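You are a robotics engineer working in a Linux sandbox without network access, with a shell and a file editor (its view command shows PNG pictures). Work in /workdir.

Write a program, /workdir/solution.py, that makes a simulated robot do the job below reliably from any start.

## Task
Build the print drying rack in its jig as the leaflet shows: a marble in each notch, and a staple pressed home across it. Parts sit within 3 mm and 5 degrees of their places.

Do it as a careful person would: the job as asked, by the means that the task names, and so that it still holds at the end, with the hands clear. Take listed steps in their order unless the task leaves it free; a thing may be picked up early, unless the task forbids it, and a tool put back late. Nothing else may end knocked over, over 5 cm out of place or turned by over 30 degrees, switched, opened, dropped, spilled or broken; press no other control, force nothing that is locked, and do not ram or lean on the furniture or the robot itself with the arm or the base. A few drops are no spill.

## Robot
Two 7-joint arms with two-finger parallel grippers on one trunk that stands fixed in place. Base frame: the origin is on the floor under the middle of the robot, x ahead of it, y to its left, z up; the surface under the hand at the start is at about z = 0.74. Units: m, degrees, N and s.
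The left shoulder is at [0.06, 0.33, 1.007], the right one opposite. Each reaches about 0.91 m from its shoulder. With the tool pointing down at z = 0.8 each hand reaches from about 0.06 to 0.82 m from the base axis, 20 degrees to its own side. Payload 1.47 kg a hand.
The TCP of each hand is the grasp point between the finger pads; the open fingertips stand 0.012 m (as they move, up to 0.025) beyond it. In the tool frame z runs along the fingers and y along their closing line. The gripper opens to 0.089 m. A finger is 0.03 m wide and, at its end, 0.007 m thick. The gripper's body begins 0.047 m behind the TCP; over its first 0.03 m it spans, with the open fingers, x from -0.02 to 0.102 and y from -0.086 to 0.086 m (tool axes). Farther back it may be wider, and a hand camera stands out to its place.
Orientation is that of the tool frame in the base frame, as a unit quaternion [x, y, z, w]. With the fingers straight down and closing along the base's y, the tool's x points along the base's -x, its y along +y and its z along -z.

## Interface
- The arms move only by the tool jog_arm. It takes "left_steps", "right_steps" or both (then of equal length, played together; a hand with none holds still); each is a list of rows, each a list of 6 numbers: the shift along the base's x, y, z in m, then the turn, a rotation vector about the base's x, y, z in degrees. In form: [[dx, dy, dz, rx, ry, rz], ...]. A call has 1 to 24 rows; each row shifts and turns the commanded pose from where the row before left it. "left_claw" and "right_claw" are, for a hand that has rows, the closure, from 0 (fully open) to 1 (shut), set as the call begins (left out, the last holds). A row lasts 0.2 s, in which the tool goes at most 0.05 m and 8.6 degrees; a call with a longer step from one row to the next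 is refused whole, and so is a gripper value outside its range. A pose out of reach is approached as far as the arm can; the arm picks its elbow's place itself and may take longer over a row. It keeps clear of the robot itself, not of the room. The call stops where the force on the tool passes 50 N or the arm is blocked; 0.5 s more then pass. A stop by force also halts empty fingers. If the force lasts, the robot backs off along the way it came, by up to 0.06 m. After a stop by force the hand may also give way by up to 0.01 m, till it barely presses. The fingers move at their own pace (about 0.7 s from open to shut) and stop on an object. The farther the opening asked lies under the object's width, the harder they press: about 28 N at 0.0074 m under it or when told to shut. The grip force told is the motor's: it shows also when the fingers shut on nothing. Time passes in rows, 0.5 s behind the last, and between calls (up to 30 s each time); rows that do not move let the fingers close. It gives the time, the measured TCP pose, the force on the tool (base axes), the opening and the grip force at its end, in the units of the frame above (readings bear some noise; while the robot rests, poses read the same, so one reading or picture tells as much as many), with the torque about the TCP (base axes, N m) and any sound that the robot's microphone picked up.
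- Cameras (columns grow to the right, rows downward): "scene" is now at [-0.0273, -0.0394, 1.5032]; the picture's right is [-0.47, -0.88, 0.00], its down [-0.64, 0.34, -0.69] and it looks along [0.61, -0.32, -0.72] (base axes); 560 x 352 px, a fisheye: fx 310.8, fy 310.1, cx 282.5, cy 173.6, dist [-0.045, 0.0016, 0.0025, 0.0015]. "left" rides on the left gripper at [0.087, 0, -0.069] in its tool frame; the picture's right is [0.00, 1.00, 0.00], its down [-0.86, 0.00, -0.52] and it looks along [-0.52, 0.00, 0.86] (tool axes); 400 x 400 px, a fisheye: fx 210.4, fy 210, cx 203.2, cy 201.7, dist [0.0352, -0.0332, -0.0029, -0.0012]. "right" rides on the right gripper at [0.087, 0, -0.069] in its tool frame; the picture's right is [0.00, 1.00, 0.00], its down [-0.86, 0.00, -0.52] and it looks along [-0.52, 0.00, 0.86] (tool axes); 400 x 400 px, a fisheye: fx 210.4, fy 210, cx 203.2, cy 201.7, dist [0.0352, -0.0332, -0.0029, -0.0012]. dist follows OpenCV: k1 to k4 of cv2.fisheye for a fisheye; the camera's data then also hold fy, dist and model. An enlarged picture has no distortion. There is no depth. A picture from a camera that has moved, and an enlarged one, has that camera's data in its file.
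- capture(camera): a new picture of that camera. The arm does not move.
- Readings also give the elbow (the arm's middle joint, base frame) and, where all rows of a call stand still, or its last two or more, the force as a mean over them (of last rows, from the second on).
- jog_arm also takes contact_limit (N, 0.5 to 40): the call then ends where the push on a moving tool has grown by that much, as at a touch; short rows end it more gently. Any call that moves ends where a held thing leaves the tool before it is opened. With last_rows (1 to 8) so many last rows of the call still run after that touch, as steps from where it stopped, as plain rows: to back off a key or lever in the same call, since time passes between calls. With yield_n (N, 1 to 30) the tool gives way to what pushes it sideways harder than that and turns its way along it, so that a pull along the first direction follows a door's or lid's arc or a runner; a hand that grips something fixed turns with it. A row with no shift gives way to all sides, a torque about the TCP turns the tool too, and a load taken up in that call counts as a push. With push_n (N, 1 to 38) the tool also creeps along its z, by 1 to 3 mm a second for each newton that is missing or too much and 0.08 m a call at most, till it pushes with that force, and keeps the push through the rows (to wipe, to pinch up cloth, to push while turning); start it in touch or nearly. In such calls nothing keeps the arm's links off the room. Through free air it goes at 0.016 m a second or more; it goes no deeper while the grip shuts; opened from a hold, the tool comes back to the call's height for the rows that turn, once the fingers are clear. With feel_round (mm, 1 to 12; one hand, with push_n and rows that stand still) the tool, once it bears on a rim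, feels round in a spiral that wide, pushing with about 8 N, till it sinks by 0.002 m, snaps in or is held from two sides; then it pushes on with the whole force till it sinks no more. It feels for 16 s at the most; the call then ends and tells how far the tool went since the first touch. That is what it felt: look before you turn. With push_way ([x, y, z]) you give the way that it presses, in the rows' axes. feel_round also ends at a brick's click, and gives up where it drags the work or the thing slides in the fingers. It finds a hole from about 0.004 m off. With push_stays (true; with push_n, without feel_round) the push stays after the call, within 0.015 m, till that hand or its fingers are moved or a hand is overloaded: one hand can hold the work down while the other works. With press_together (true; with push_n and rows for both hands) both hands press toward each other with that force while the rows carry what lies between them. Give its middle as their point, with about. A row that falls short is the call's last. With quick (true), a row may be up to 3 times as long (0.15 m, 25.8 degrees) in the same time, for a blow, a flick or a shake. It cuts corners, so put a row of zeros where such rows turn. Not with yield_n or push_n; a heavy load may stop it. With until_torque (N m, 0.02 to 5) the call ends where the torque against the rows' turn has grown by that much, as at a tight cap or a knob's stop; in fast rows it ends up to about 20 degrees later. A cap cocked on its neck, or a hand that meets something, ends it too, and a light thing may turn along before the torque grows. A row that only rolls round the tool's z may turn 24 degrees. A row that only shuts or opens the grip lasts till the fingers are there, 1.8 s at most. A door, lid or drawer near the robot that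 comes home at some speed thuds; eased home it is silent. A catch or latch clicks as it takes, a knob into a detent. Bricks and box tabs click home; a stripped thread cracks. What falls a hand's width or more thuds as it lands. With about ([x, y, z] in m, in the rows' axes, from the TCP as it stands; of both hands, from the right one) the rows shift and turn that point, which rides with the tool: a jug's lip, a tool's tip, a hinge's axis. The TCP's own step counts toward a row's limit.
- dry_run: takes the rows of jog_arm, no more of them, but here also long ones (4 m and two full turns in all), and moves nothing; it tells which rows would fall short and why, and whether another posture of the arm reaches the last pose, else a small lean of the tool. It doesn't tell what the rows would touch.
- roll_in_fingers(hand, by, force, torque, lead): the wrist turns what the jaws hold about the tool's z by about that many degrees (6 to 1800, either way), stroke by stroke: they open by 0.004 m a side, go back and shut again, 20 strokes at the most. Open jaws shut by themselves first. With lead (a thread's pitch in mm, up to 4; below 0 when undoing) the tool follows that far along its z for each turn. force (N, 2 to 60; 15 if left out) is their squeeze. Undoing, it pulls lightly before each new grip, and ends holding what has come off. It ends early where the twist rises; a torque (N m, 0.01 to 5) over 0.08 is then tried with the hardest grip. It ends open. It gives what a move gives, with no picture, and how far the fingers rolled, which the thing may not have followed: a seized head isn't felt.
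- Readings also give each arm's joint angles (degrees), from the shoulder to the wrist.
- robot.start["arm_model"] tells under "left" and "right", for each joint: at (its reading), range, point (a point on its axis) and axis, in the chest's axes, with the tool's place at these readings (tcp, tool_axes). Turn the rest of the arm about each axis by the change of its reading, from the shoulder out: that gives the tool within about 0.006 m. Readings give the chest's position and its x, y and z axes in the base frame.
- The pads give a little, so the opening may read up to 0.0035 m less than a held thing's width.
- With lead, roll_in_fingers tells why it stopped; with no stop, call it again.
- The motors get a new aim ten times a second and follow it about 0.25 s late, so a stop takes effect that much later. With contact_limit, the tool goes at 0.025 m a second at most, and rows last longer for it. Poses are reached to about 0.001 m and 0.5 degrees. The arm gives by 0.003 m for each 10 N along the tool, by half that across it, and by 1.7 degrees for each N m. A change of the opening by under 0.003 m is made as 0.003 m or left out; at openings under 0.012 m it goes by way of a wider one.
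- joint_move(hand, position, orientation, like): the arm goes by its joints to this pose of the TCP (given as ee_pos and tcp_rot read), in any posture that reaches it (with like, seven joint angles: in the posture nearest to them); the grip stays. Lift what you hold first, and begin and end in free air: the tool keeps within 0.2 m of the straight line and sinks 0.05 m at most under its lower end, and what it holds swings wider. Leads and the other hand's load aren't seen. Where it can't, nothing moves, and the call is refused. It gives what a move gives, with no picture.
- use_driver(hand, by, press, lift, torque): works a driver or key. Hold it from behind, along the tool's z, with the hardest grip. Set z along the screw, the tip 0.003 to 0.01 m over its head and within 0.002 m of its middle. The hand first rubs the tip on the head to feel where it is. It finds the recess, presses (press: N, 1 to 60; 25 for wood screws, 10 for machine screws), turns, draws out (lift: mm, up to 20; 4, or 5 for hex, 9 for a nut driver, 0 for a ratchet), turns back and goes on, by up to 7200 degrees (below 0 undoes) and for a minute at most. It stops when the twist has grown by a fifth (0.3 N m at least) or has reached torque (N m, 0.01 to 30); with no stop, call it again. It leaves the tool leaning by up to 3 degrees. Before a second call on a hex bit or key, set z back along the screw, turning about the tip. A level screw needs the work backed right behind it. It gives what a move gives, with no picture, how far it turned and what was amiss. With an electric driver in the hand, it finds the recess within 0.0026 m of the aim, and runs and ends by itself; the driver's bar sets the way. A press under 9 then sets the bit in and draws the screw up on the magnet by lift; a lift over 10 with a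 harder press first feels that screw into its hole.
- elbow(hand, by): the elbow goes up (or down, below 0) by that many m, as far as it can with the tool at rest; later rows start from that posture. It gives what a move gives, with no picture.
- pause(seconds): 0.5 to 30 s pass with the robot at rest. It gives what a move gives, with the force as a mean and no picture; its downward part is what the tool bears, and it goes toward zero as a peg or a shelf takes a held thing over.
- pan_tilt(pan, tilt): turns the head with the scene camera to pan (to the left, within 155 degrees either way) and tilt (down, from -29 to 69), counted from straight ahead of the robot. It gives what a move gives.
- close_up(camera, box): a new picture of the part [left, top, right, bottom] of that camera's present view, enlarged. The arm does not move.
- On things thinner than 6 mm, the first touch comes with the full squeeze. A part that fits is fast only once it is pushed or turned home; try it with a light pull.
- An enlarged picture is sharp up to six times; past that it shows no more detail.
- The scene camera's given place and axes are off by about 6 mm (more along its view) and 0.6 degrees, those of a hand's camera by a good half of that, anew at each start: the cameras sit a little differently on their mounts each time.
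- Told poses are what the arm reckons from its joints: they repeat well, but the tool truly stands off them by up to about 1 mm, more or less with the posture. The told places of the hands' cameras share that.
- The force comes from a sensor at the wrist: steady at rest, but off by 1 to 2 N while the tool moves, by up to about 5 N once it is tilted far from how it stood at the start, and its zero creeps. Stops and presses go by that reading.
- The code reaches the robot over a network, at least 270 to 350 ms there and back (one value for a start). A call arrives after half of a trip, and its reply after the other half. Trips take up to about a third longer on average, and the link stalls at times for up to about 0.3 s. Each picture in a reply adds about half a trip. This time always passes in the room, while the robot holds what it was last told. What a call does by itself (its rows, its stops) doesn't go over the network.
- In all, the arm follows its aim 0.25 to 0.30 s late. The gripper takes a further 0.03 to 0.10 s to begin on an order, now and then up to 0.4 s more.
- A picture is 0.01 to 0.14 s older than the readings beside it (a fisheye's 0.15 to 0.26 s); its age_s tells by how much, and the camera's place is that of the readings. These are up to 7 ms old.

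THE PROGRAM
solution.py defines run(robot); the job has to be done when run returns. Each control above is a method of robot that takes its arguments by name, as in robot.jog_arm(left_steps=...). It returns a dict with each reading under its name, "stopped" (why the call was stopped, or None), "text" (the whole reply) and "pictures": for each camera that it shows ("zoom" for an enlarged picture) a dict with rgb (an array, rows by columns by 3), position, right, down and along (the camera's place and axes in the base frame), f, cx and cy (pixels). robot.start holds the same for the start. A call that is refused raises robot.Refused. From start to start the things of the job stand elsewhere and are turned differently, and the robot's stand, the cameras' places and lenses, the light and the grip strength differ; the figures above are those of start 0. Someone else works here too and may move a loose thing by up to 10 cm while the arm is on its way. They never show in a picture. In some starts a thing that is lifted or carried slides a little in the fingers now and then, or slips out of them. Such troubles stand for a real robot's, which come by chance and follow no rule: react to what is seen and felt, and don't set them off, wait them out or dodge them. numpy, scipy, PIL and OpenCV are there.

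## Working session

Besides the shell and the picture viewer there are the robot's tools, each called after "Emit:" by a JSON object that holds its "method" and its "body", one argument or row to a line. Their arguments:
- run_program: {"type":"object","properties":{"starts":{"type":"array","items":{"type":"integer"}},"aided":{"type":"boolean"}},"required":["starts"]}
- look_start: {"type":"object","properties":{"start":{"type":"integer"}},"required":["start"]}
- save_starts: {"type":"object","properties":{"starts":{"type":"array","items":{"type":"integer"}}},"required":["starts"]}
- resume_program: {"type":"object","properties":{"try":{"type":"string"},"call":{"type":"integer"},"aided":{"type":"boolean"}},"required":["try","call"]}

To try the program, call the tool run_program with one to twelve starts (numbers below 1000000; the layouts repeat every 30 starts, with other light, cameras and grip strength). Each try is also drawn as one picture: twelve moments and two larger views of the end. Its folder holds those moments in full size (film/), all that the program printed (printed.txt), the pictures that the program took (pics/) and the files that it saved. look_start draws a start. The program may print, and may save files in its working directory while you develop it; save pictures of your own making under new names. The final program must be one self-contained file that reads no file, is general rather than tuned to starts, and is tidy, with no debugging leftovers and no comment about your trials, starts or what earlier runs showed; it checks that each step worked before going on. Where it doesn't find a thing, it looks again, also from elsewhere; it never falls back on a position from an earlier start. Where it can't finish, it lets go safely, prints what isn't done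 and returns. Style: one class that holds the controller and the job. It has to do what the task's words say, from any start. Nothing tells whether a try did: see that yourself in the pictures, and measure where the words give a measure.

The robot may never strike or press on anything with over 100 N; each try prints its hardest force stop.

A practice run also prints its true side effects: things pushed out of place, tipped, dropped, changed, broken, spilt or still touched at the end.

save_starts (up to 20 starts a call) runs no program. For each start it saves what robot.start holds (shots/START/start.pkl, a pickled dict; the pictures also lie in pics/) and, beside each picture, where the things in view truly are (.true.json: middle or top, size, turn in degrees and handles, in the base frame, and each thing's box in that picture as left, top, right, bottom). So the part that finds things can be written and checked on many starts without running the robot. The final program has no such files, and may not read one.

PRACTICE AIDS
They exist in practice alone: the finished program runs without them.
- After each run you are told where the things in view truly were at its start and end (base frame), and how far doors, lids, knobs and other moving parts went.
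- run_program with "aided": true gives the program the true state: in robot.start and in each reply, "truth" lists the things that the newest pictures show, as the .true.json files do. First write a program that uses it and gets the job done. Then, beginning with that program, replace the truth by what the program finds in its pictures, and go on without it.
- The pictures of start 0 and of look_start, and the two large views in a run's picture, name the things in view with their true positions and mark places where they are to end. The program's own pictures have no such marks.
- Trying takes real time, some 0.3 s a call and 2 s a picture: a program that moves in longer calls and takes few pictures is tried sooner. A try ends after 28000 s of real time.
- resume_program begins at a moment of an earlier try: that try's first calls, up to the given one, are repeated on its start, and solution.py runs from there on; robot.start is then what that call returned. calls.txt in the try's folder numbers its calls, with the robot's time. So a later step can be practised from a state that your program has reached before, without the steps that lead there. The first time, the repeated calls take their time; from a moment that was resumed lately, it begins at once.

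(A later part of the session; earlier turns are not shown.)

```bash
cd /workdir/dev; sed -n 1,290p p/4_job.py
```

```text
    def first_views(self):
        """Pictures from the hand and from the head, with the hand at one place after another."""
        yield self.look(), self.look('scene')
        for y in (-300, -200, -100):
            self.slide(shift(450, y, TABLE + 310) @ pointing_down(180))
            yield self.look(), self.look('scene')

    def overviews(self):
        """Wide pictures of the whole station, each from another place."""
        for place, heading, lean in OVERVIEWS:
            pose = self.jig @ shift(*place) @ pointing_down(heading, lean)
            if self.posture(pose) is not None:
                self.travel(pose)
                self.set_fingers(0)
                yield self.look()

    def see_marble(self, point, reach):
        """The centre of a marble that lies within reach of a point, or None."""
        view = self.look_at(point, reach + MARBLE_RADIUS + 5)
        marble = find_marble(view, point, reach)
        return None if marble is None else resting_place(view, marble, self.supports())

    def survey(self):
        """Find the rail and the marbles, from more places as long as one of them is missing."""
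        plane, rail, self.marbles = self.jig @ shift(20, -20, 20), None, []
        for view in self.overviews():
            self.rail = rail = find_rail(view, self.jig) if rail is None else rail
            for spot in blue_spots(view, plane, (290, 280)):
                counted = any(norm(seen_on(view, marble, plane) - spot) < 12 for marble in self.marbles)
                printed = on_leaflet(view, spot, self.leaflet)
                if not (counted or printed or len(self.marbles) == len(NOTCHES)):
                    marble = self.see_marble(spot, 10)
                    self.marbles += [] if marble is None else [marble]
            if rail is not None and len(self.marbles) == len(NOTCHES):
                return
        require(rail is not None, 'the rail was not found')

    def see_notch(self, notch):
        """A picture from straight above a notch, and the frame midway between its holes."""
        holes = self.rail @ shift(notch, HOLE_LINE)
        self.travel(holes @ shift(-83, 0, 58) @ pointing_down(0))
        view = self.look_at(origin(holes), 34)
        holes, merit = fit_outline([view], NOTCH_RIM, holes, (4, 4, 0, 0, 0, 0))
        require(merit > 0.4, 'the notch is not where it should be')
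        return view, holes

    # ------------------------------------------------------------ the station

    def park_left_hand(self):
        """Take the left hand out of the right arm's way."""
        step = (np.array(LEFT_HAND_REST) / 1000 - self.reading['left_ee_pos']) / 12
        return not self.send('jog_arm', left_steps=[[*step.tolist(), 0, 0, 0]] * 12)['stopped']

    def find_jig(self):
        """Find the jig roughly from afar, and make sure of it from above."""
        plane = shift(550, -250, TABLE + 15) @ turn(z=-90)
        for views in self.first_views():
            found, likeness = best_fit(
                find_sketch(view, JIG_SKETCH, plane, (300, 300), range(-12, 13, 3)) for view in views)
            if likeness > 0.47:
                self.jig = found @ shift(z=-15)
                views = list(islice(self.overviews(), 1))
                require(views, 'the hand cannot get over the jig')
                self.jig, merit = fit_outline(views, JIG_OUTLINE, self.jig, (40, 40, 0, 0, 0, 5), 9)
                if merit > 0.68:
                    return True
        raise RuntimeError('the jig was not found')

    def find_surroundings(self):
        """Find the leaflet, and the blocks for the staples and the marbles."""
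        for view in self.overviews():
            found = (find_leaflet(view, self.jig),
                     find_block(view, STAPLE_BLOCK_OUTLINE, self.jig @ shift(-200, -30)),
                     find_block(view, DIMPLE_BLOCK_OUTLINE, self.jig @ shift(200, -30)))
            if all(pose is not None for pose in found):
                self.leaflet, self.staple_block, self.dimple_block = found
                self.stocked = [self.staple_block @ shift(0, y, STOCK_HEIGHT) for y in BLOCK_PLACES]
                return
        raise RuntimeError('the leaflet or a block beside the jig was not found')

    def measure_station(self):
        """Learn from the fingers and the jig how the hand's camera sits, and where the jig is."""
        self.find_surroundings()
        tool, fingers, jigs = self.tool, [], []
        for width in (80, 40, 70, 50, 60):
            if len(fingers) < 2:
                self.set_fingers(width)
                tips = apply(tool, [(5, side * (width / 2 + 12), 15) for side in (-1, 1)])
                view = self.look_at(tips, 8)
                fingers += sight(view, finger_outline(width), tool, (20, 14, 22, 2, 2, 2), 1.0)
        self.set_fingers(0)
        for heading in (0, 180, 330, 210, 270):
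            jigs += sight(self.look(), JIG_OUTLINE, self.jig, (25, 25, 25, 2.5, 2.5, 2.5), 0.7)
            if len(jigs) == 3:
                break
            self.set_fingers(40)
            self.travel(self.jig @ shift(0, -10, 100) @ pointing_down(heading))
        require(len(fingers) == 2 and len(jigs) == 3, 'the fingers or the jig cannot be made out')
        self.mount_error, self.jig = solve_mount(fingers, tool, jigs, self.jig)
        self.find_surroundings()
        return True

    # ------------------------------------------------------------ marbles

    def around(self, marble):
        """The obstacles other than a marble itself and what it lies on."""
        foot = marble - (0, 0, MARBLE_RADIUS)
        return [solid for solid in self.obstacles() if distance(foot, [solid]) > 2]

    def freest(self, marbles):
        return max(marbles, key=lambda marble: distance(marble, self.around(marble)))

    def marble_grasp(self, marble):
        """A grasp of a marble, as upright and as central as the room round it allows, or None."""
        centre, choices = moved_to(self.jig, marble), []
        leans = (0, *range(-30, -11, 6), *range(12, 55, 6))
        for lean, off_centre, depth in product(leans, range(-9, 10, 3), (5, 3.5)):
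            hand = pointing_down(0, lean) @ shift(-off_centre, 0, depth - fingertip(20))
            if apply(hand, hand_points(20))[:, 2].min() > 1 - MARBLE_RADIUS:
                cost = abs(lean) / 6 + abs(off_centre) / 2 + 2 * (5 - depth)
                choices += [(cost + abs(heading) / 180, centre @ turn(z=heading) @ hand)
                            for heading in range(-180, 180, 15)]
        return self.best_pose(choices, (20, 27), self.around(marble))

    def way_out(self, points, radius, solids):
        """A short way that takes a small thing, given as rounded points, toward open ground."""
        ways = ring((0, 0, 0), 9, 24)[:, :3] @ self.jig[:3, :3].T
        paths = ways[:, None] * np.arange(1, 9)[:, None]
        room = np.min([distance(point + paths, solids) for point in points], axis=0) - radius
        openness = np.cumprod(room > -2, axis=1) * np.minimum(room + 2, 15)
        return ways[openness.sum(axis=1).argmax()]

    def stroke(self, tops, way, headings, solids):
        """Set the edge of the closed fingertips lightly on one of the tops, and draw it along."""
        choices = [(lean > 30, moved_to(self.jig, top) @ pointing_down(heading, lean)
                    @ shift(15 * np.sign(lean), 0, -fingertip(0)))
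                   for top, heading, lean in product(tops, headings, (30, -25, 45))]
        pose = self.best_pose(choices, (0,), solids, 4)
        require(pose is not None, 'the fingers cannot get at a part')
        self.set_fingers(0)
        self.travel(shift(z=35) @ pose)
        require(self.slide(shift(z=4) @ pose, 20, touch=3), 'the fingers met something too soon')
        require(not self.slide(shift(z=-4) @ pose, 4, touch=1.5), 'the fingers felt nothing')
        self.jog([(0, 0, -1, 0, 0, 0), np.zeros(6)])
        count = int(norm(way)) + 1
        self.jog([np.r_[way / count, 0, 0, 0]] * count + [np.zeros(6)] * 3)
        self.jog([(0, 0, 0.5, 0, 0, 0)] * 10 + [(0, 0, 6, 0, 0, 0)] * 6)

    def roll_marble(self, marble, way, headings):
        """Roll a marble some millimetres; the fingers on its top go twice as far."""
        self.stroke([marble + (0, 0, MARBLE_RADIUS) - way / 2], 2 * way, headings, self.around(marble))

    def take_marble(self, marble):
        """Pick a marble up; one that lies too hemmed in is first rolled into the open."""
        for _ in range(5):
            grasp = self.marble_grasp(marble)
            if grasp is None:
                way = self.way_out([marble], MARBLE_RADIUS, self.around(marble))
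                self.roll_marble(marble, way, ALL_HEADINGS)
                return False
            self.set_fingers(27)
            self.travel(grasp @ shift(z=-HOVER))
            planned, marble = marble, self.see_marble(marble, 14)
            require(marble is not None, 'a marble is no longer where it was')
            self.marbles = [other for other in self.marbles if other is not planned] + [marble]
            if norm(marble - planned) < 2.5:
                grasp = shift(*(marble - planned)) @ grasp
                self.approach(grasp @ shift(z=1), 'a marble')
                self.set_fingers(10)
                self.slide(grasp @ shift(z=-HOVER))
                require(self.holds(2 * MARBLE_RADIUS), 'a marble did not stay in the fingers')
                self.marbles.pop()
                return True
        raise RuntimeError('a marble does not lie still')

    def release_marble(self, point, heading):
        """Open the fingers with the marble's centre at a point."""
        held = np.array([0, 0, fingertip(20) - 5])
        hand = moved_to(self.jig, point) @ pointing_down(heading)
        self.travel(shift(z=25) @ hand @ shift(*-held))
        marble = find_marble(self.look_at(apply(self.tool, held), 26), apply(self.tool, held), 14)
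        require(marble is not None and self.holds(2 * MARBLE_RADIUS), 'a marble slipped out')
        goal = hand @ shift(*apply(inv(self.tool), marble) * (-1, 0, -1))
        goal = raised_to(goal, point[2] + held[2])
        self.slide(shift(z=5) @ goal, 25, touch=4)
        self.slide(goal, 10, touch=3)
        self.set_fingers(27)
        self.rise(30)

    def place_marble(self, notch):
        """Tells whether a marble lies in its place in a notch; if not, works toward that."""
        view, holes = self.see_notch(notch)
        place, way = apply(holes, MARBLE_PLACE), way_to_place(view, holes)
        if way is not None:
            if norm(way) > 1.8:
                self.roll_marble(place - way, unit(way) * min(9, norm(way)), (270, 90))
            return norm(way) <= 1.8
        self.survey()
        loose = [marble for marble in self.marbles if distance(marble, [(self.rail, RAIL, 0)]) > 0]
        require(loose, 'no loose marble was found')
        on_the_rail = [marble for marble in loose if marble[2] > self.rail[2, 3]]
        if self.take_marble(self.freest(on_the_rail or loose)):
            self.release_marble(place + (0, 0, 18), 0)
        return False

    # ------------------------------------------------------------ the rail

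    def see_rail(self, guess, slack):
        """The rail's pose near a guess, which may be out by a notch."""
        view = self.look()
        rail, merit = best_fit(fit_outline([view], RAIL_OUTLINE, guess @ shift(x), slack, 2)
                               for x in NOTCHES)
        require(merit > 0.9, 'the rail is no longer where it was')
        return rail

    def rail_grasp(self):
        """A grasp across the rail, as near its middle as the room beside it allows."""
        grip = self.rail @ shift(z=fingertip(RAIL_WIDTH) - 15)
        choices = [(abs(x) / 15 + heading / 360, grip @ shift(x) @ pointing_down(heading))
                   for x in (0, 15, -30, 35, -45, 50) for heading in (0, 180)]
        others = [solid for solid in self.obstacles() if solid[0] is not self.rail]
        grasp = self.best_pose(choices, (56, 68), others)
        require(grasp is not None, 'the fingers cannot get at the rail')
        return grasp

    def take_rail(self):
        """Lift the rail, and tell its pose in the tool frame."""
        self.set_fingers(68)
        for _ in range(4):
            planned, grasp = self.rail, self.rail_grasp()
            self.travel(grasp @ shift(z=-HOVER))
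            self.rail = seen = self.see_rail(planned, (12, 12, 6, 6, 3, 6))
            if norm(origin(seen) - origin(planned)) < 4:
                held = inv(grasp) @ planned
                self.approach(seen @ inv(held), 'the rail')
                self.set_fingers(0)
                require(self.holds(RAIL_WIDTH), 'the fingers did not close on the rail')
                self.rail = None
                self.slide(raised_to(seen, TABLE + RAIL_HEIGHT + 48) @ inv(held), 30)
                require(self.holds(RAIL_WIDTH), 'the rail slipped out of the fingers')
                return held
        raise RuntimeError('the rail does not lie still')

    def lower_rail(self, held, seat):
        """Carry the rail over its seat and lower it between the fences."""
        self.load = apply(held, box_points(RAIL, 20))
        self.travel(shift(z=35) @ seat @ inv(held))
        for _ in range(3):
            held = inv(self.tool) @ self.see_rail(self.tool @ held, (25, 3, 10, 5, 10, 5))
            self.slide(shift(z=16) @ seat @ inv(held), 25, touch=5)
            self.slide(shift(z=-3) @ seat @ inv(held), 10, touch=10)
            require(self.holds(RAIL_WIDTH), 'the rail slipped out of the fingers')
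            if origin(inv(seat) @ self.tool @ held)[2] < 4:
                break
            self.rise(20, 30)
        self.let_go()

    def set_aside(self, marble):
        """Put a marble into a free dimple."""
        if self.take_marble(marble):
            dimples = apply(self.dimple_block, [(0, y, 24.5) for y in BLOCK_PLACES])
            free = [at for at in dimples if all(norm(at - other) > 22 for other in self.marbles)]
            self.release_marble(free[0], 300)

    def seat_rail(self):
        """Tells whether the rail sits in the jig; if not, works toward that."""
        self.survey()
        seat = self.jig @ shift(z=PLATE_TOP + RAIL_HEIGHT)
        if norm(origin(self.rail) - origin(seat)) < 3 and norm(rotation_between(self.rail, seat)) < 3:
            self.rail = seat
            return True
        in_the_jig = [marble for marble in self.marbles
                      if (np.abs(apply(inv(self.jig), marble)[:2]) < (135, 52)).all()]
        if in_the_jig:
            self.set_aside(self.freest(in_the_jig))
        else:
            self.lower_rail(self.take_rail(), seat)
        return False

    # ------------------------------------------------------------ staples

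    def see_staple(self, guess, tilt=0, tilt_slack=160):
        """The pose of a loose staple whose bar is near a guess, seen from both sides, or None."""
        views = []
        self.set_fingers(70)
        for side in (90, 270):
            choices = [(abs(yaw) / 20, guess @ pointing_down(side + yaw) @ shift(-20, 0, -80))
                       for yaw in range(-80, 81, 20)]
            pose = self.best_pose(choices, (70,), self.obstacles(), 8)
            if pose is None:
```

```bash
cd /workdir/dev; sed -n 290,560p p/4_job.py; cat e13.py; cat mk.sh; cat rec.py; cat lab.py
```

```text
            if pose is None:
                return None
            self.travel(pose)
            views.append(self.look_at(origin(guess), 60))
        wires = [wires_in(view, origin(guess), self.stocked + self.fitted) for view in views]
        bar, shine = fit_outline(wires, BAR_OUTLINE, guess, (25, 25, 38, 0, 35, 20), 24)
        slack = (12, 2.5, 2.5, tilt_slack, 3, 3)
        staple, merit = fit_outline(views, WIRE_OUTLINE, bar @ turn(x=tilt), slack, 24)
        is_another = distance(origin(staple), self.staples()) < 2
        return staple if shine > 0.45 and merit > 0.75 and not is_another else None

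    def find_stray_staple(self):
        """The pose of a loose staple: where it was left, or else anywhere on the mat."""
        staple = self.see_staple(self.laid_down.pop()) if self.laid_down else None
        if staple is not None:
            return staple
        pieces = [self.jig @ shift(x, y, 20) for x in range(-200, 201, 100) for y in (15, -85, -185)]
        for _ in self.overviews():
            bars = []
            for piece in pieces:
                view = self.look_at(origin(piece), 80)
                wires = wires_in(view, origin(piece), self.stocked + self.fitted)
                bars.append(fit_outline([wires], BAR_OUTLINE, piece, (50, 50, 0, 0, 0, 120), 9))
            for bar, merit in sorted(bars, key=lambda fit: -fit[1])[:3]:
                staple = self.see_staple(bar) if merit > 0.4 else None
                if staple is not None:
                    return staple
        raise RuntimeError('a staple is lost')

    def upright_grasp(self, staple, solids):
        """A grasp of a staple's ends with its legs pointing along the fingers, or None."""
        choices = [(abs(tilt) + 2 * abs(y) + 5 * z + yaw / 180,
                    staple @ turn(z=yaw) @ turn(x=tilt) @ shift(0, y, z) @ inv(STAPLE_IN_HAND))
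                   for yaw, tilt, y, z in product((0, 180), (0, -12, 12), (0, -6, 6), (0, 3))]
        return self.best_pose(choices, (51, 60), solids)

    def any_grasp(self, staple, solids):
        """A grasp of a fallen staple by its ends or across its bar, or None, and the width held."""
        x, y, z = staple[:3, 0]
        slope = np.degrees(np.arcsin(z)) if abs(z) > 0.07 else 0
        along = turn(z=np.degrees(np.arctan2(y, x))) @ turn(y=-slope)
        legs = [(staple, ((side, 0, -LEG_LENGTH), (side, 0, 0)), 0) for side in (-24, 24)]
        by_ends = STAPLE_WIDTH, (90, 270), [(0, 0, -8), (0, 0, -2), (0, 0, -16)]
        across_bar = WIRE_WIDTH, (0, 180), [(0, 0, 0), (-16, 0, 0), (16, 0, 0)]
        for width, headings, points in (by_ends, across_bar):
            choices = []
            for (rank, point), heading, lean, off_centre in product(
                    enumerate(apply(staple, points)), headings, range(-40, 41, 10), range(-12, 13, 4)):
                hand = moved_to(along, point) @ pointing_down(heading, lean)
                hard_to_hang = staple[:3, 2] @ hand[:3, :3] @ (-1, 1, 0)
                cost = 2 * rank + abs(lean) / 3 + abs(off_centre) / 2 + 5 * hard_to_hang
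                choices.append((cost, hand @ shift(off_centre, 0, -1 - fingertip(width))))
            grasp = self.best_pose(choices, (width + 2, width + 6), solids + legs, 0.6)
            if grasp is not None:
                break
        return grasp, width

    def drag_staple(self, staple):
        """Draw a staple that lies too hemmed in toward open ground."""
        wire = apply(staple, edges(WIRE_CORNERS, step=8)[:, :3])
        low, high = wire[:, 2].min(), wire[:, 2].max()
        beside = [solid for solid in self.obstacles() if apply(solid[0], solid[1][1])[2] > low + 3]
        way = 2 * self.way_out(wire, WIRE_WIDTH / 2, beside)
        self.stroke(wire[wire[:, 2] > high - 3] + (0, 0, WIRE_WIDTH / 2), way, ALL_HEADINGS, beside)

    def lift_fallen_staple(self, staple, grasp, width):
        """Feel for the ground beside a staple and pick it up; tells its pose in the tool frame."""
        self.set_fingers(width + 6)
        self.travel(grasp @ shift(z=-HOVER))
        self.approach(grasp @ shift(z=-1), 'a fallen staple')
        self.slide(grasp @ shift(z=5), 5, touch=3)
        self.slide(self.tool @ shift(z=1.5))
        held = inv(self.tool) @ staple
        self.set_fingers(width - 13)
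        self.slide(grasp @ shift(z=-HOVER), 25)
        require(self.holds(width), 'a fallen staple did not stay in the fingers')
        return held

    def lay_down_staple(self, held, rest, side, solids):
        """Open the fingers with the bar just over a rest and the legs toward one side, if they can."""
        choices = []
        for lift, tilt, yaw in product((1, 4, 7, 12), range(15, 136, 10), (0, 180)):
            pose = rest @ shift(z=lift) @ turn(x=side * tilt) @ turn(z=yaw) @ inv(held)
            if lift + 14 > LEG_LENGTH * np.cos(np.radians(tilt)):
                choices.append((lift + 40 * pose[2, 2], pose))
        opening = round(self.width) + 8
        goal = self.best_pose(choices, (opening,), solids)
        if goal is not None:
            self.travel(shift(z=50) @ goal)
            self.slide(goal, 15, touch=2)
            self.set_fingers(opening)
            self.laid_down = [rest]
            self.rise(50)
        return goal is not None

    def hang_staple(self, held, solids):
        """Lay a staple across the dimple block, so that its legs swing down beside it.

        If the hand holds it the wrong way round for that, it is laid on open ground instead.
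        """
        rest = self.dimple_block @ shift(0, -25, 16)
        for side in (-1, 1):
            in_reach = self.upright_grasp(rest @ turn(x=side * HANG_ANGLE), solids) is not None
            if in_reach and self.lay_down_staple(held, rest, side, solids):
                return
        ground = self.jig @ shift(*OPEN_GROUND[:2], 16)
        require(self.lay_down_staple(held, ground, 1, solids), 'there is no room to lay a staple down')

    def right_staple(self, staple, solids):
        """Work toward a fallen staple hanging with its legs down."""
        grasp, width = self.any_grasp(staple, solids)
        if grasp is None:
            self.drag_staple(staple)
        else:
            self.hang_staple(self.lift_fallen_staple(staple, grasp, width), solids)

    def take_staple(self, staple, grasp):
        """Lift a staple whose legs point down, and tell its pose in the tool frame."""
        held = inv(grasp) @ staple
        self.set_fingers(60)
        self.travel(grasp @ shift(z=-40))
        view = self.look_at(apply(staple, [(-33, 0, 0), (33, 0, 0)]), 12)
        seen = fit_outline([view], STAPLE_TOP_OUTLINE, staple, (5, 5, 0, 0, 0, 0))[0]
        merit = fit_outline([view], BAR_OUTLINE, seen, (0, 1, 0, 0, 0, 2))[1]
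        require(merit > 0.55, 'a staple is no longer where it was')
        grasp = seen @ inv(held)
        self.approach(grasp, 'a staple')
        self.set_fingers(35)
        self.slide(shift(z=20) @ grasp, 20)
        self.slide(shift(z=45) @ grasp)
        require(self.holds(STAPLE_WIDTH), 'a staple did not stay in the fingers')
        return held

    def fetch_staple(self):
        """Take a loose staple, or else the next from the block; tells its pose in the tool frame.

        Tells None if the staple had to be righted first.
        """
        if len(self.stocked + self.fitted) < len(NOTCHES):
            staple, solids = self.find_stray_staple(), self.walls() + self.supports() + self.staples()
        else:
            staple, solids = self.stocked.pop(0), self.walls() + [(self.jig, TABLE_TOP, 0)]
        grasp = self.upright_grasp(staple, solids) if staple[2, 2] > 0.55 else None
        if grasp is not None:
            return self.take_staple(staple, grasp)
        self.right_staple(staple, solids)
        return None

    def aim_staple(self, holes, held):
        """Hold the staple square above its holes; tells them and its pose in the hand as seen."""
        corners = apply(holes, [(x, 0, z) for x in (-27, 27) for z in (0, LEG_LENGTH + 20)])
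        for _ in range(4):
            view = self.look_at(corners, 8)
            fits = [fit_outline([view], STAPLE_OUTLINE, self.tool @ held, slack, 90)
                    for slack in ((2, 4, 3, 0.5, 0.5, 24), (2, 7, 6, 20, 3, 24))]
            staple, merit = fits[int(fits[1][1] > 1.08 * fits[0][1])]
            held = inv(self.tool) @ staple
            require(merit > 0.55 and held[2, 2] < -0.85 and self.holds(STAPLE_WIDTH),
                    'a staple does not sit right in the fingers')
            seen = fit_outline([view], NOTCH_RIM, holes, (3, 3, 0, 0, 0, 0))[0]
            if norm(rotation_between(staple, seen)) < 4:
                break
            self.slide(seen @ shift(z=LEG_LENGTH + 20) @ inv(held))
        return seen, held

    def insert_staple(self, holes, held):
        """Put the held staple's legs into their holes, trying close by if they meet wood."""
        above = shift(z=LEG_LENGTH + 20) @ inv(held)
        choices = [(0, holes @ above), (1, holes @ turn(z=180) @ above)]
        hover = self.best_pose(choices, (STAPLE_WIDTH,), self.walls(), 6)
        require(hover is not None, 'the hand cannot get over a notch')
        self.travel(hover)
        holes = hover @ inv(above)
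        for x, y in ((0, 0), (0, 0), (0, 1), (0, -1), (1, 0), (-1, 0), (0, 2), (0, -2)):
            seen, held = self.aim_staple(holes, held)
            entry = seen @ shift(x, y, LEG_LENGTH) @ inv(held)
            self.slide(shift(z=5) @ entry, 25, touch=3)
            self.slide(shift(z=2) @ entry, 8, touch=3)
            self.slide(shift(z=-10) @ entry, 8, touch=4)
            if self.tool[2, 3] < entry[2, 3] - 7:
                self.set_fingers(60)
                self.rise(30)
                return
            self.slide(shift(z=20) @ entry, 25)
        raise RuntimeError('a staple does not go into its holes')

    def press_staple(self, holes):
        """Press on the bar with the closed fingers, harder step by step, until it snaps home.

        Tells False, without pressing, if the staple stands on the rail and not in its holes.
        """
        pose = holes @ shift(z=3 + fingertip(0)) @ pointing_down(0)
        self.set_fingers(0)
        self.slide(shift(z=24) @ pose)
        snaps, free, pushed = self.snaps, self.force, np.zeros(3)
        self.slide(shift(z=-2) @ pose, 8, touch=3)
        if self.tool[2, 3] > pose[2, 3] + 13:
            self.rise(20)
            return False
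        while self.snaps == snaps and (self.force - free)[2] < FULL_PRESS and pushed[2] > -50:
            step = np.r_[0.3 * (self.force - free)[:2], -2]
            pushed += step
            self.jog([np.r_[step, 0, 0, 0], np.zeros(6)])
        bottomed = (self.force - free)[2] >= FULL_PRESS and self.tool[2, 3] < pose[2, 3] + 1
        self.jog([np.r_[-pushed / 6, 0, 0, 0]] * 6 + [(0, 0, 4, 0, 0, 0)] * 7)
        require(self.snaps > snaps or bottomed, 'a staple did not go home')
        return True

    def fit_staple(self, notch):
        """Tells whether a staple is pressed home across a notch; if not, works toward that."""
        view, holes = self.see_notch(notch)
        if shows_bar(view, holes) and self.press_staple(holes):
            self.fitted.append(holes @ shift(z=WIRE_WIDTH / 2))
            return True
        held = self.fetch_staple() if self.place_marble(notch) else None
        if held is not None:
            try:
                self.insert_staple(self.rail @ shift(notch, HOLE_LINE), held)
            except RuntimeError:
                self.travel(moved_to(self.tool, apply(self.jig, OPEN_GROUND)))
                raise
        return False

    # ------------------------------------------------------------ the job

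    def inspect(self):
        """See that each notch has its marble in place and its staple across."""
        for notch in reversed(NOTCHES):
            view, holes = self.see_notch(notch)
            way = way_to_place(view, holes)
            require(way is not None and norm(way) < 3, 'a marble is not in its place')
            require(shows_bar(view, holes), 'a staple is not in its place')
        return True

    def persist(self, step, *arguments):
        """Repeat a step until it tells that its aim is met, starting it anew after a setback."""
        setbacks = 0
        for _ in range(ATTEMPTS):
            try:
                if step(*arguments):
                    return
            except RuntimeError:
                setbacks += 1
                if setbacks == SETBACKS:
                    raise
                self.let_go()
        raise RuntimeError('a step took too many attempts')

    def build(self):
        """Do the steps in their order, and end with the hand clear."""
        sides = dict(zip(NOTCHES, ('right', 'middle', 'left')))
        steps = [('clearing the left hand', self.park_left_hand), ('finding the jig', self.find_jig),
                 ('measuring the station', self.measure_station),
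                 ('the rail in the jig', self.seat_rail)]
        steps += [(f'the {side} marble', self.place_marble, notch) for notch, side in sides.items()]
        steps += [(f'the {side} staple', self.fit_staple, notch) for notch, side in sides.items()]
        steps += [('the last check', self.inspect)]
        try:
            while steps:
                self.persist(*steps[0][1:])
                steps.pop(0)
        except (RuntimeError, self.robot.Refused) as trouble:
            print(f'Stopped, as {trouble}. Not done: {", ".join(step[0] for step in steps)}.')
            self.let_go()
        self.rise(80)


def run(robot):
    RackBuilder(robot).build()


SAMPLES=[]; USE_TRUTH=True; ROUNDS=5
class Aided(RackBuilder):
    rounds=0
    def see_staple(s,guess,*a):
        n=len(s.robot.log); st=super().see_staple(guess,*a); L=s.robot.log[n:]
        if len(L)<2: return st
        T=s.robot.things('staple'); bar=L[-1]['fits'][0][2]
        x=min(T,key=lambda t:norm(t[0]-origin(bar))) if T else None
        views=[s.view_of(e['pic']) for e in L]; true=None
        if x is not None and norm(x[0]-origin(bar))<14:
            true=min((bar@turn(x=t) for t in range(-178,180,2)),key=lambda p:norm(apply(p,(0,0,-8.6))-x[0])+abs(np.degrees(np.arccos(p[2,2]))-x[2])/3)
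            if USE_TRUTH:
                for az in (45,225,135):
                    pose=s.best_pose([(abs(y)/20,guess@pointing_down(az+y)@shift(-20,0,-80)) for y in (0,-10,10)],(70,),s.obstacles(),8)
                    if pose is not None: s.travel(pose); views.append(s.look_at(origin(guess),60))
        SAMPLES.append(dict(views=views,guess=guess,bar=bar,true=true,x=x,est=st,known=s.stocked+s.fitted,solids=s.supports()))
        pickle.dump(SAMPLES,open('S.pkl','wb'))
        print('SEEN',None if true is None else (apply(inv(s.jig),x[0]).round(),x[2]),'err',None if st is None else 'FALSE' if true is None else (np.degrees(np.arccos(min(1,st[:3,2]@true[:3,2]))).round(),norm(apply(st,(0,0,-8.6))-x[0]).round(1)))
        return true if USE_TRUTH and true is not None and distance(origin(true),s.staples())>2 else st
    def fit_staple(s,notch):
        s.robot.log[:]=s.robot.log[-1:]
        if s.rounds==0: s.rounds=1; s.stocked.pop(0)
        return super().fit_staple(notch)
    def insert_staple(s,holes,held):
        if s.rounds>=ROUNDS or s.rounds>2*len(s.fitted)+1: return super().insert_staple(holes,held)
        s.rounds+=1; rng=np.random.default_rng(int(abs(s.tool[0,3])*1000)); k=rng.integers(5)
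        if k==0: s.hang_staple(held,s.walls()+s.supports()+s.staples()); print('DROP hang'); return
        p=apply(s.staple_block,(0,-45+45*len(s.fitted),58))+rng.uniform(-6,6,3) if k<3 else apply(s.jig,(rng.uniform(-190,60),rng.uniform(-70,5),85))
        s.travel(moved_to(s.jig,p)@pointing_down(270+rng.uniform(-15,15),rng.uniform(-12,12))@turn(x=rng.uniform(-6,6))); s.set_fingers(62); s.rise(30); s.set_fingers(35); print('DROP',k)
ATTEMPTS,SETBACKS=24,7
cd /workdir; cat dev/p/1_*.py dev/p/2_*.py dev/p/2b_*.py dev/p/3_*.py dev/p/4_*.py "$@" > solution.py; python -c "import solution"


# ======== practice harness (not part of the program) ========
import pickle, sys, traceback
np.set_printoptions(precision=1, suppress=True, linewidth=200)
class Rec:
    def __init__(s, robot):
        s.r = robot; s.start = dict(robot.start)
        if 'dist' not in s.start.get('pictures', {}).get('right', {}) or 'right_ee_pos' not in s.start:
            s.start.update(robot.jog_arm(right_steps=[[0] * 6])); s.start['pictures'] = robot.capture(camera='right')['pictures']
        pass; s.Refused = robot.Refused; s.log = []; s.calls = []
        s.state = {k: v for k, v in s.start.items() if k not in ('pictures', 'text', 'truth')}
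        s.truth = robot.start.get('truth'); s.n = 0; s.b = None
    def things(s, w):
        T = s.truth or []
        T = T if isinstance(T, list) else T['things']
        return [(np.array(t['centre']) * 1e3, t['yaw'], t['tilt']) for t in T if w in t['name']]
    def __getattr__(s, name):
        f = getattr(s.r, name)
        def call(**k):
            who = '>'.join(x.name for x in traceback.extract_stack() if x.name in dir(RackBuilder) + dir(type(s.b)) and x.name not in ('send', 'jog', 'build', 'persist'))
            try: r = f(**k)
            except s.r.Refused as e:
                print('REFUSED', who, e); raise
            s.n += 1
            s.state.update({k: v for k, v in r.items() if k not in ('pictures', 'text', 'truth')})
            if r.get('truth') is not None: s.truth = r['truth']
            extra = [l for l in r['text'].split('\n') if l.startswith('heard')]
            s.calls.append(dict(n=s.n, name=name, who=who, args=k, state=dict(s.state), truth=r.get('truth')))
            if r.get('pictures'):
                p = r['pictures'].get('zoom') or r['pictures'][k['camera']]
                s.log.append(dict(name=who, n=s.n, cam=k['camera'], pic=p, state=dict(s.state), truth=r.get('truth'),
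                                  vars={a: np.copy(getattr(s.b, a)) for a in ('mount_error', 'jig', 'rail', 'leaflet', 'staple_block', 'dimple_block', 'marbles', 'camera')}))
                print(f'#{s.n} pic{len(s.log) - 1}', who)
            else:
                print(f'#{s.n} t{r["t"]}', who, np.array(r['right_ee_pos']) * 1e3, 'F', np.array(r['right_wrist_force']), 'w', round(r['right_width'] * 1e3, 1), r['right_grip_force'],
                      ('STOP ' + r['stopped'][:110]) if r['stopped'] else '', *extra)
            return r
        return call
_fit, _req = fit_outline, require
def fit_outline(views, outline, guess, slack, crowd=1):
    p, m = _fit(views, outline, guess, slack, crowd); d = inv(guess) @ p
    who = [x.name for x in traceback.extract_stack() if x.name[0] != '<'][-2]
    print('  FIT', who, len(outline), round(float(m), 2), origin(d), rotation_between(np.eye(4), d), 'at', origin(p))
    if REC.log: REC.log[-1].setdefault('fits', []).append((who, outline, p, m))
    return p, m
def require(c, t):
    if not c: print('SETBACK', t)
    _req(c, t)
def run(robot):
    global REC
    REC = r = Rec(robot); out = sys.stdout; sys.stdout = open('log.txt', 'w')
    try:
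        r.b = globals().get('Aided', RackBuilder)(r); r.b.build()
    except Exception:
        print(traceback.format_exc())
    finally:
        sys.stdout.close(); sys.stdout = out
        L = open('log.txt').read().split('\n'); print(r.n, r.state['t'], *[l[8:] for l in L if l.startswith(('SETBACK', 'Stopped')) or 'Error' in l][-12:], sep=';')
        pickle.dump(r.log, open('out.pkl', 'wb')); pickle.dump(r.calls, open('calls.pkl', 'wb'))
import glob,time,pickle,sys,os
for f in sorted(glob.glob('/workdir/dev/p/*.py')): 
    if not os.path.basename(f).startswith(('1','2')): continue
    exec(compile(open(f).read(),f,'exec'))
from show import load,bright,rundir
from mont import mont
np.set_printoptions(precision=2,suppress=True,linewidth=200)
RUNS=['8/0','8/7']+['9/%d'%i for i in (31,35,36,38,41,42,43,49)]
def tool_of(e):
    p=shift(*(1000*np.array(e['state']['right_ee_pos']))); p[:3,:3]=Rotation.from_quat(e['state']['right_tcp_rot']).as_matrix(); return p
def view_of(e,M=None): return dict(e['pic'],pose=told_pose(e['pic'])@(e['vars']['mount_error'] if M is None else M))
def things(e,w): return [(np.array(t['centre'])*1e3,t['yaw'],t['tilt']) for t in (e['truth'] or []) if w in t['name']]
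def six(p): return np.r_[origin(p),rotation_between(np.eye(4),p)]
def draw(v,items,label='',k=2):
    im=cv2.resize(bright(v['rgb']),None,fx=k,fy=k,interpolation=cv2.INTER_CUBIC)
    for o,p in items:
        for q in outline_pixels(v,o,p[None])[0][0]:
            if np.abs(q).max()<2000: cv2.circle(im,tuple((((q+.5)*k-.5)*16).round().astype(int).tolist()),20,(0,0,255),-1,cv2.LINE_AA,4)
    cv2.putText(im,label,(3,14*k),0,.45*k,(0,255,255),k); return im
def out(ims,cols=4,size=450):
    mont(ims,'/workdir/dev/c.png',cols,size,gain=False)
```

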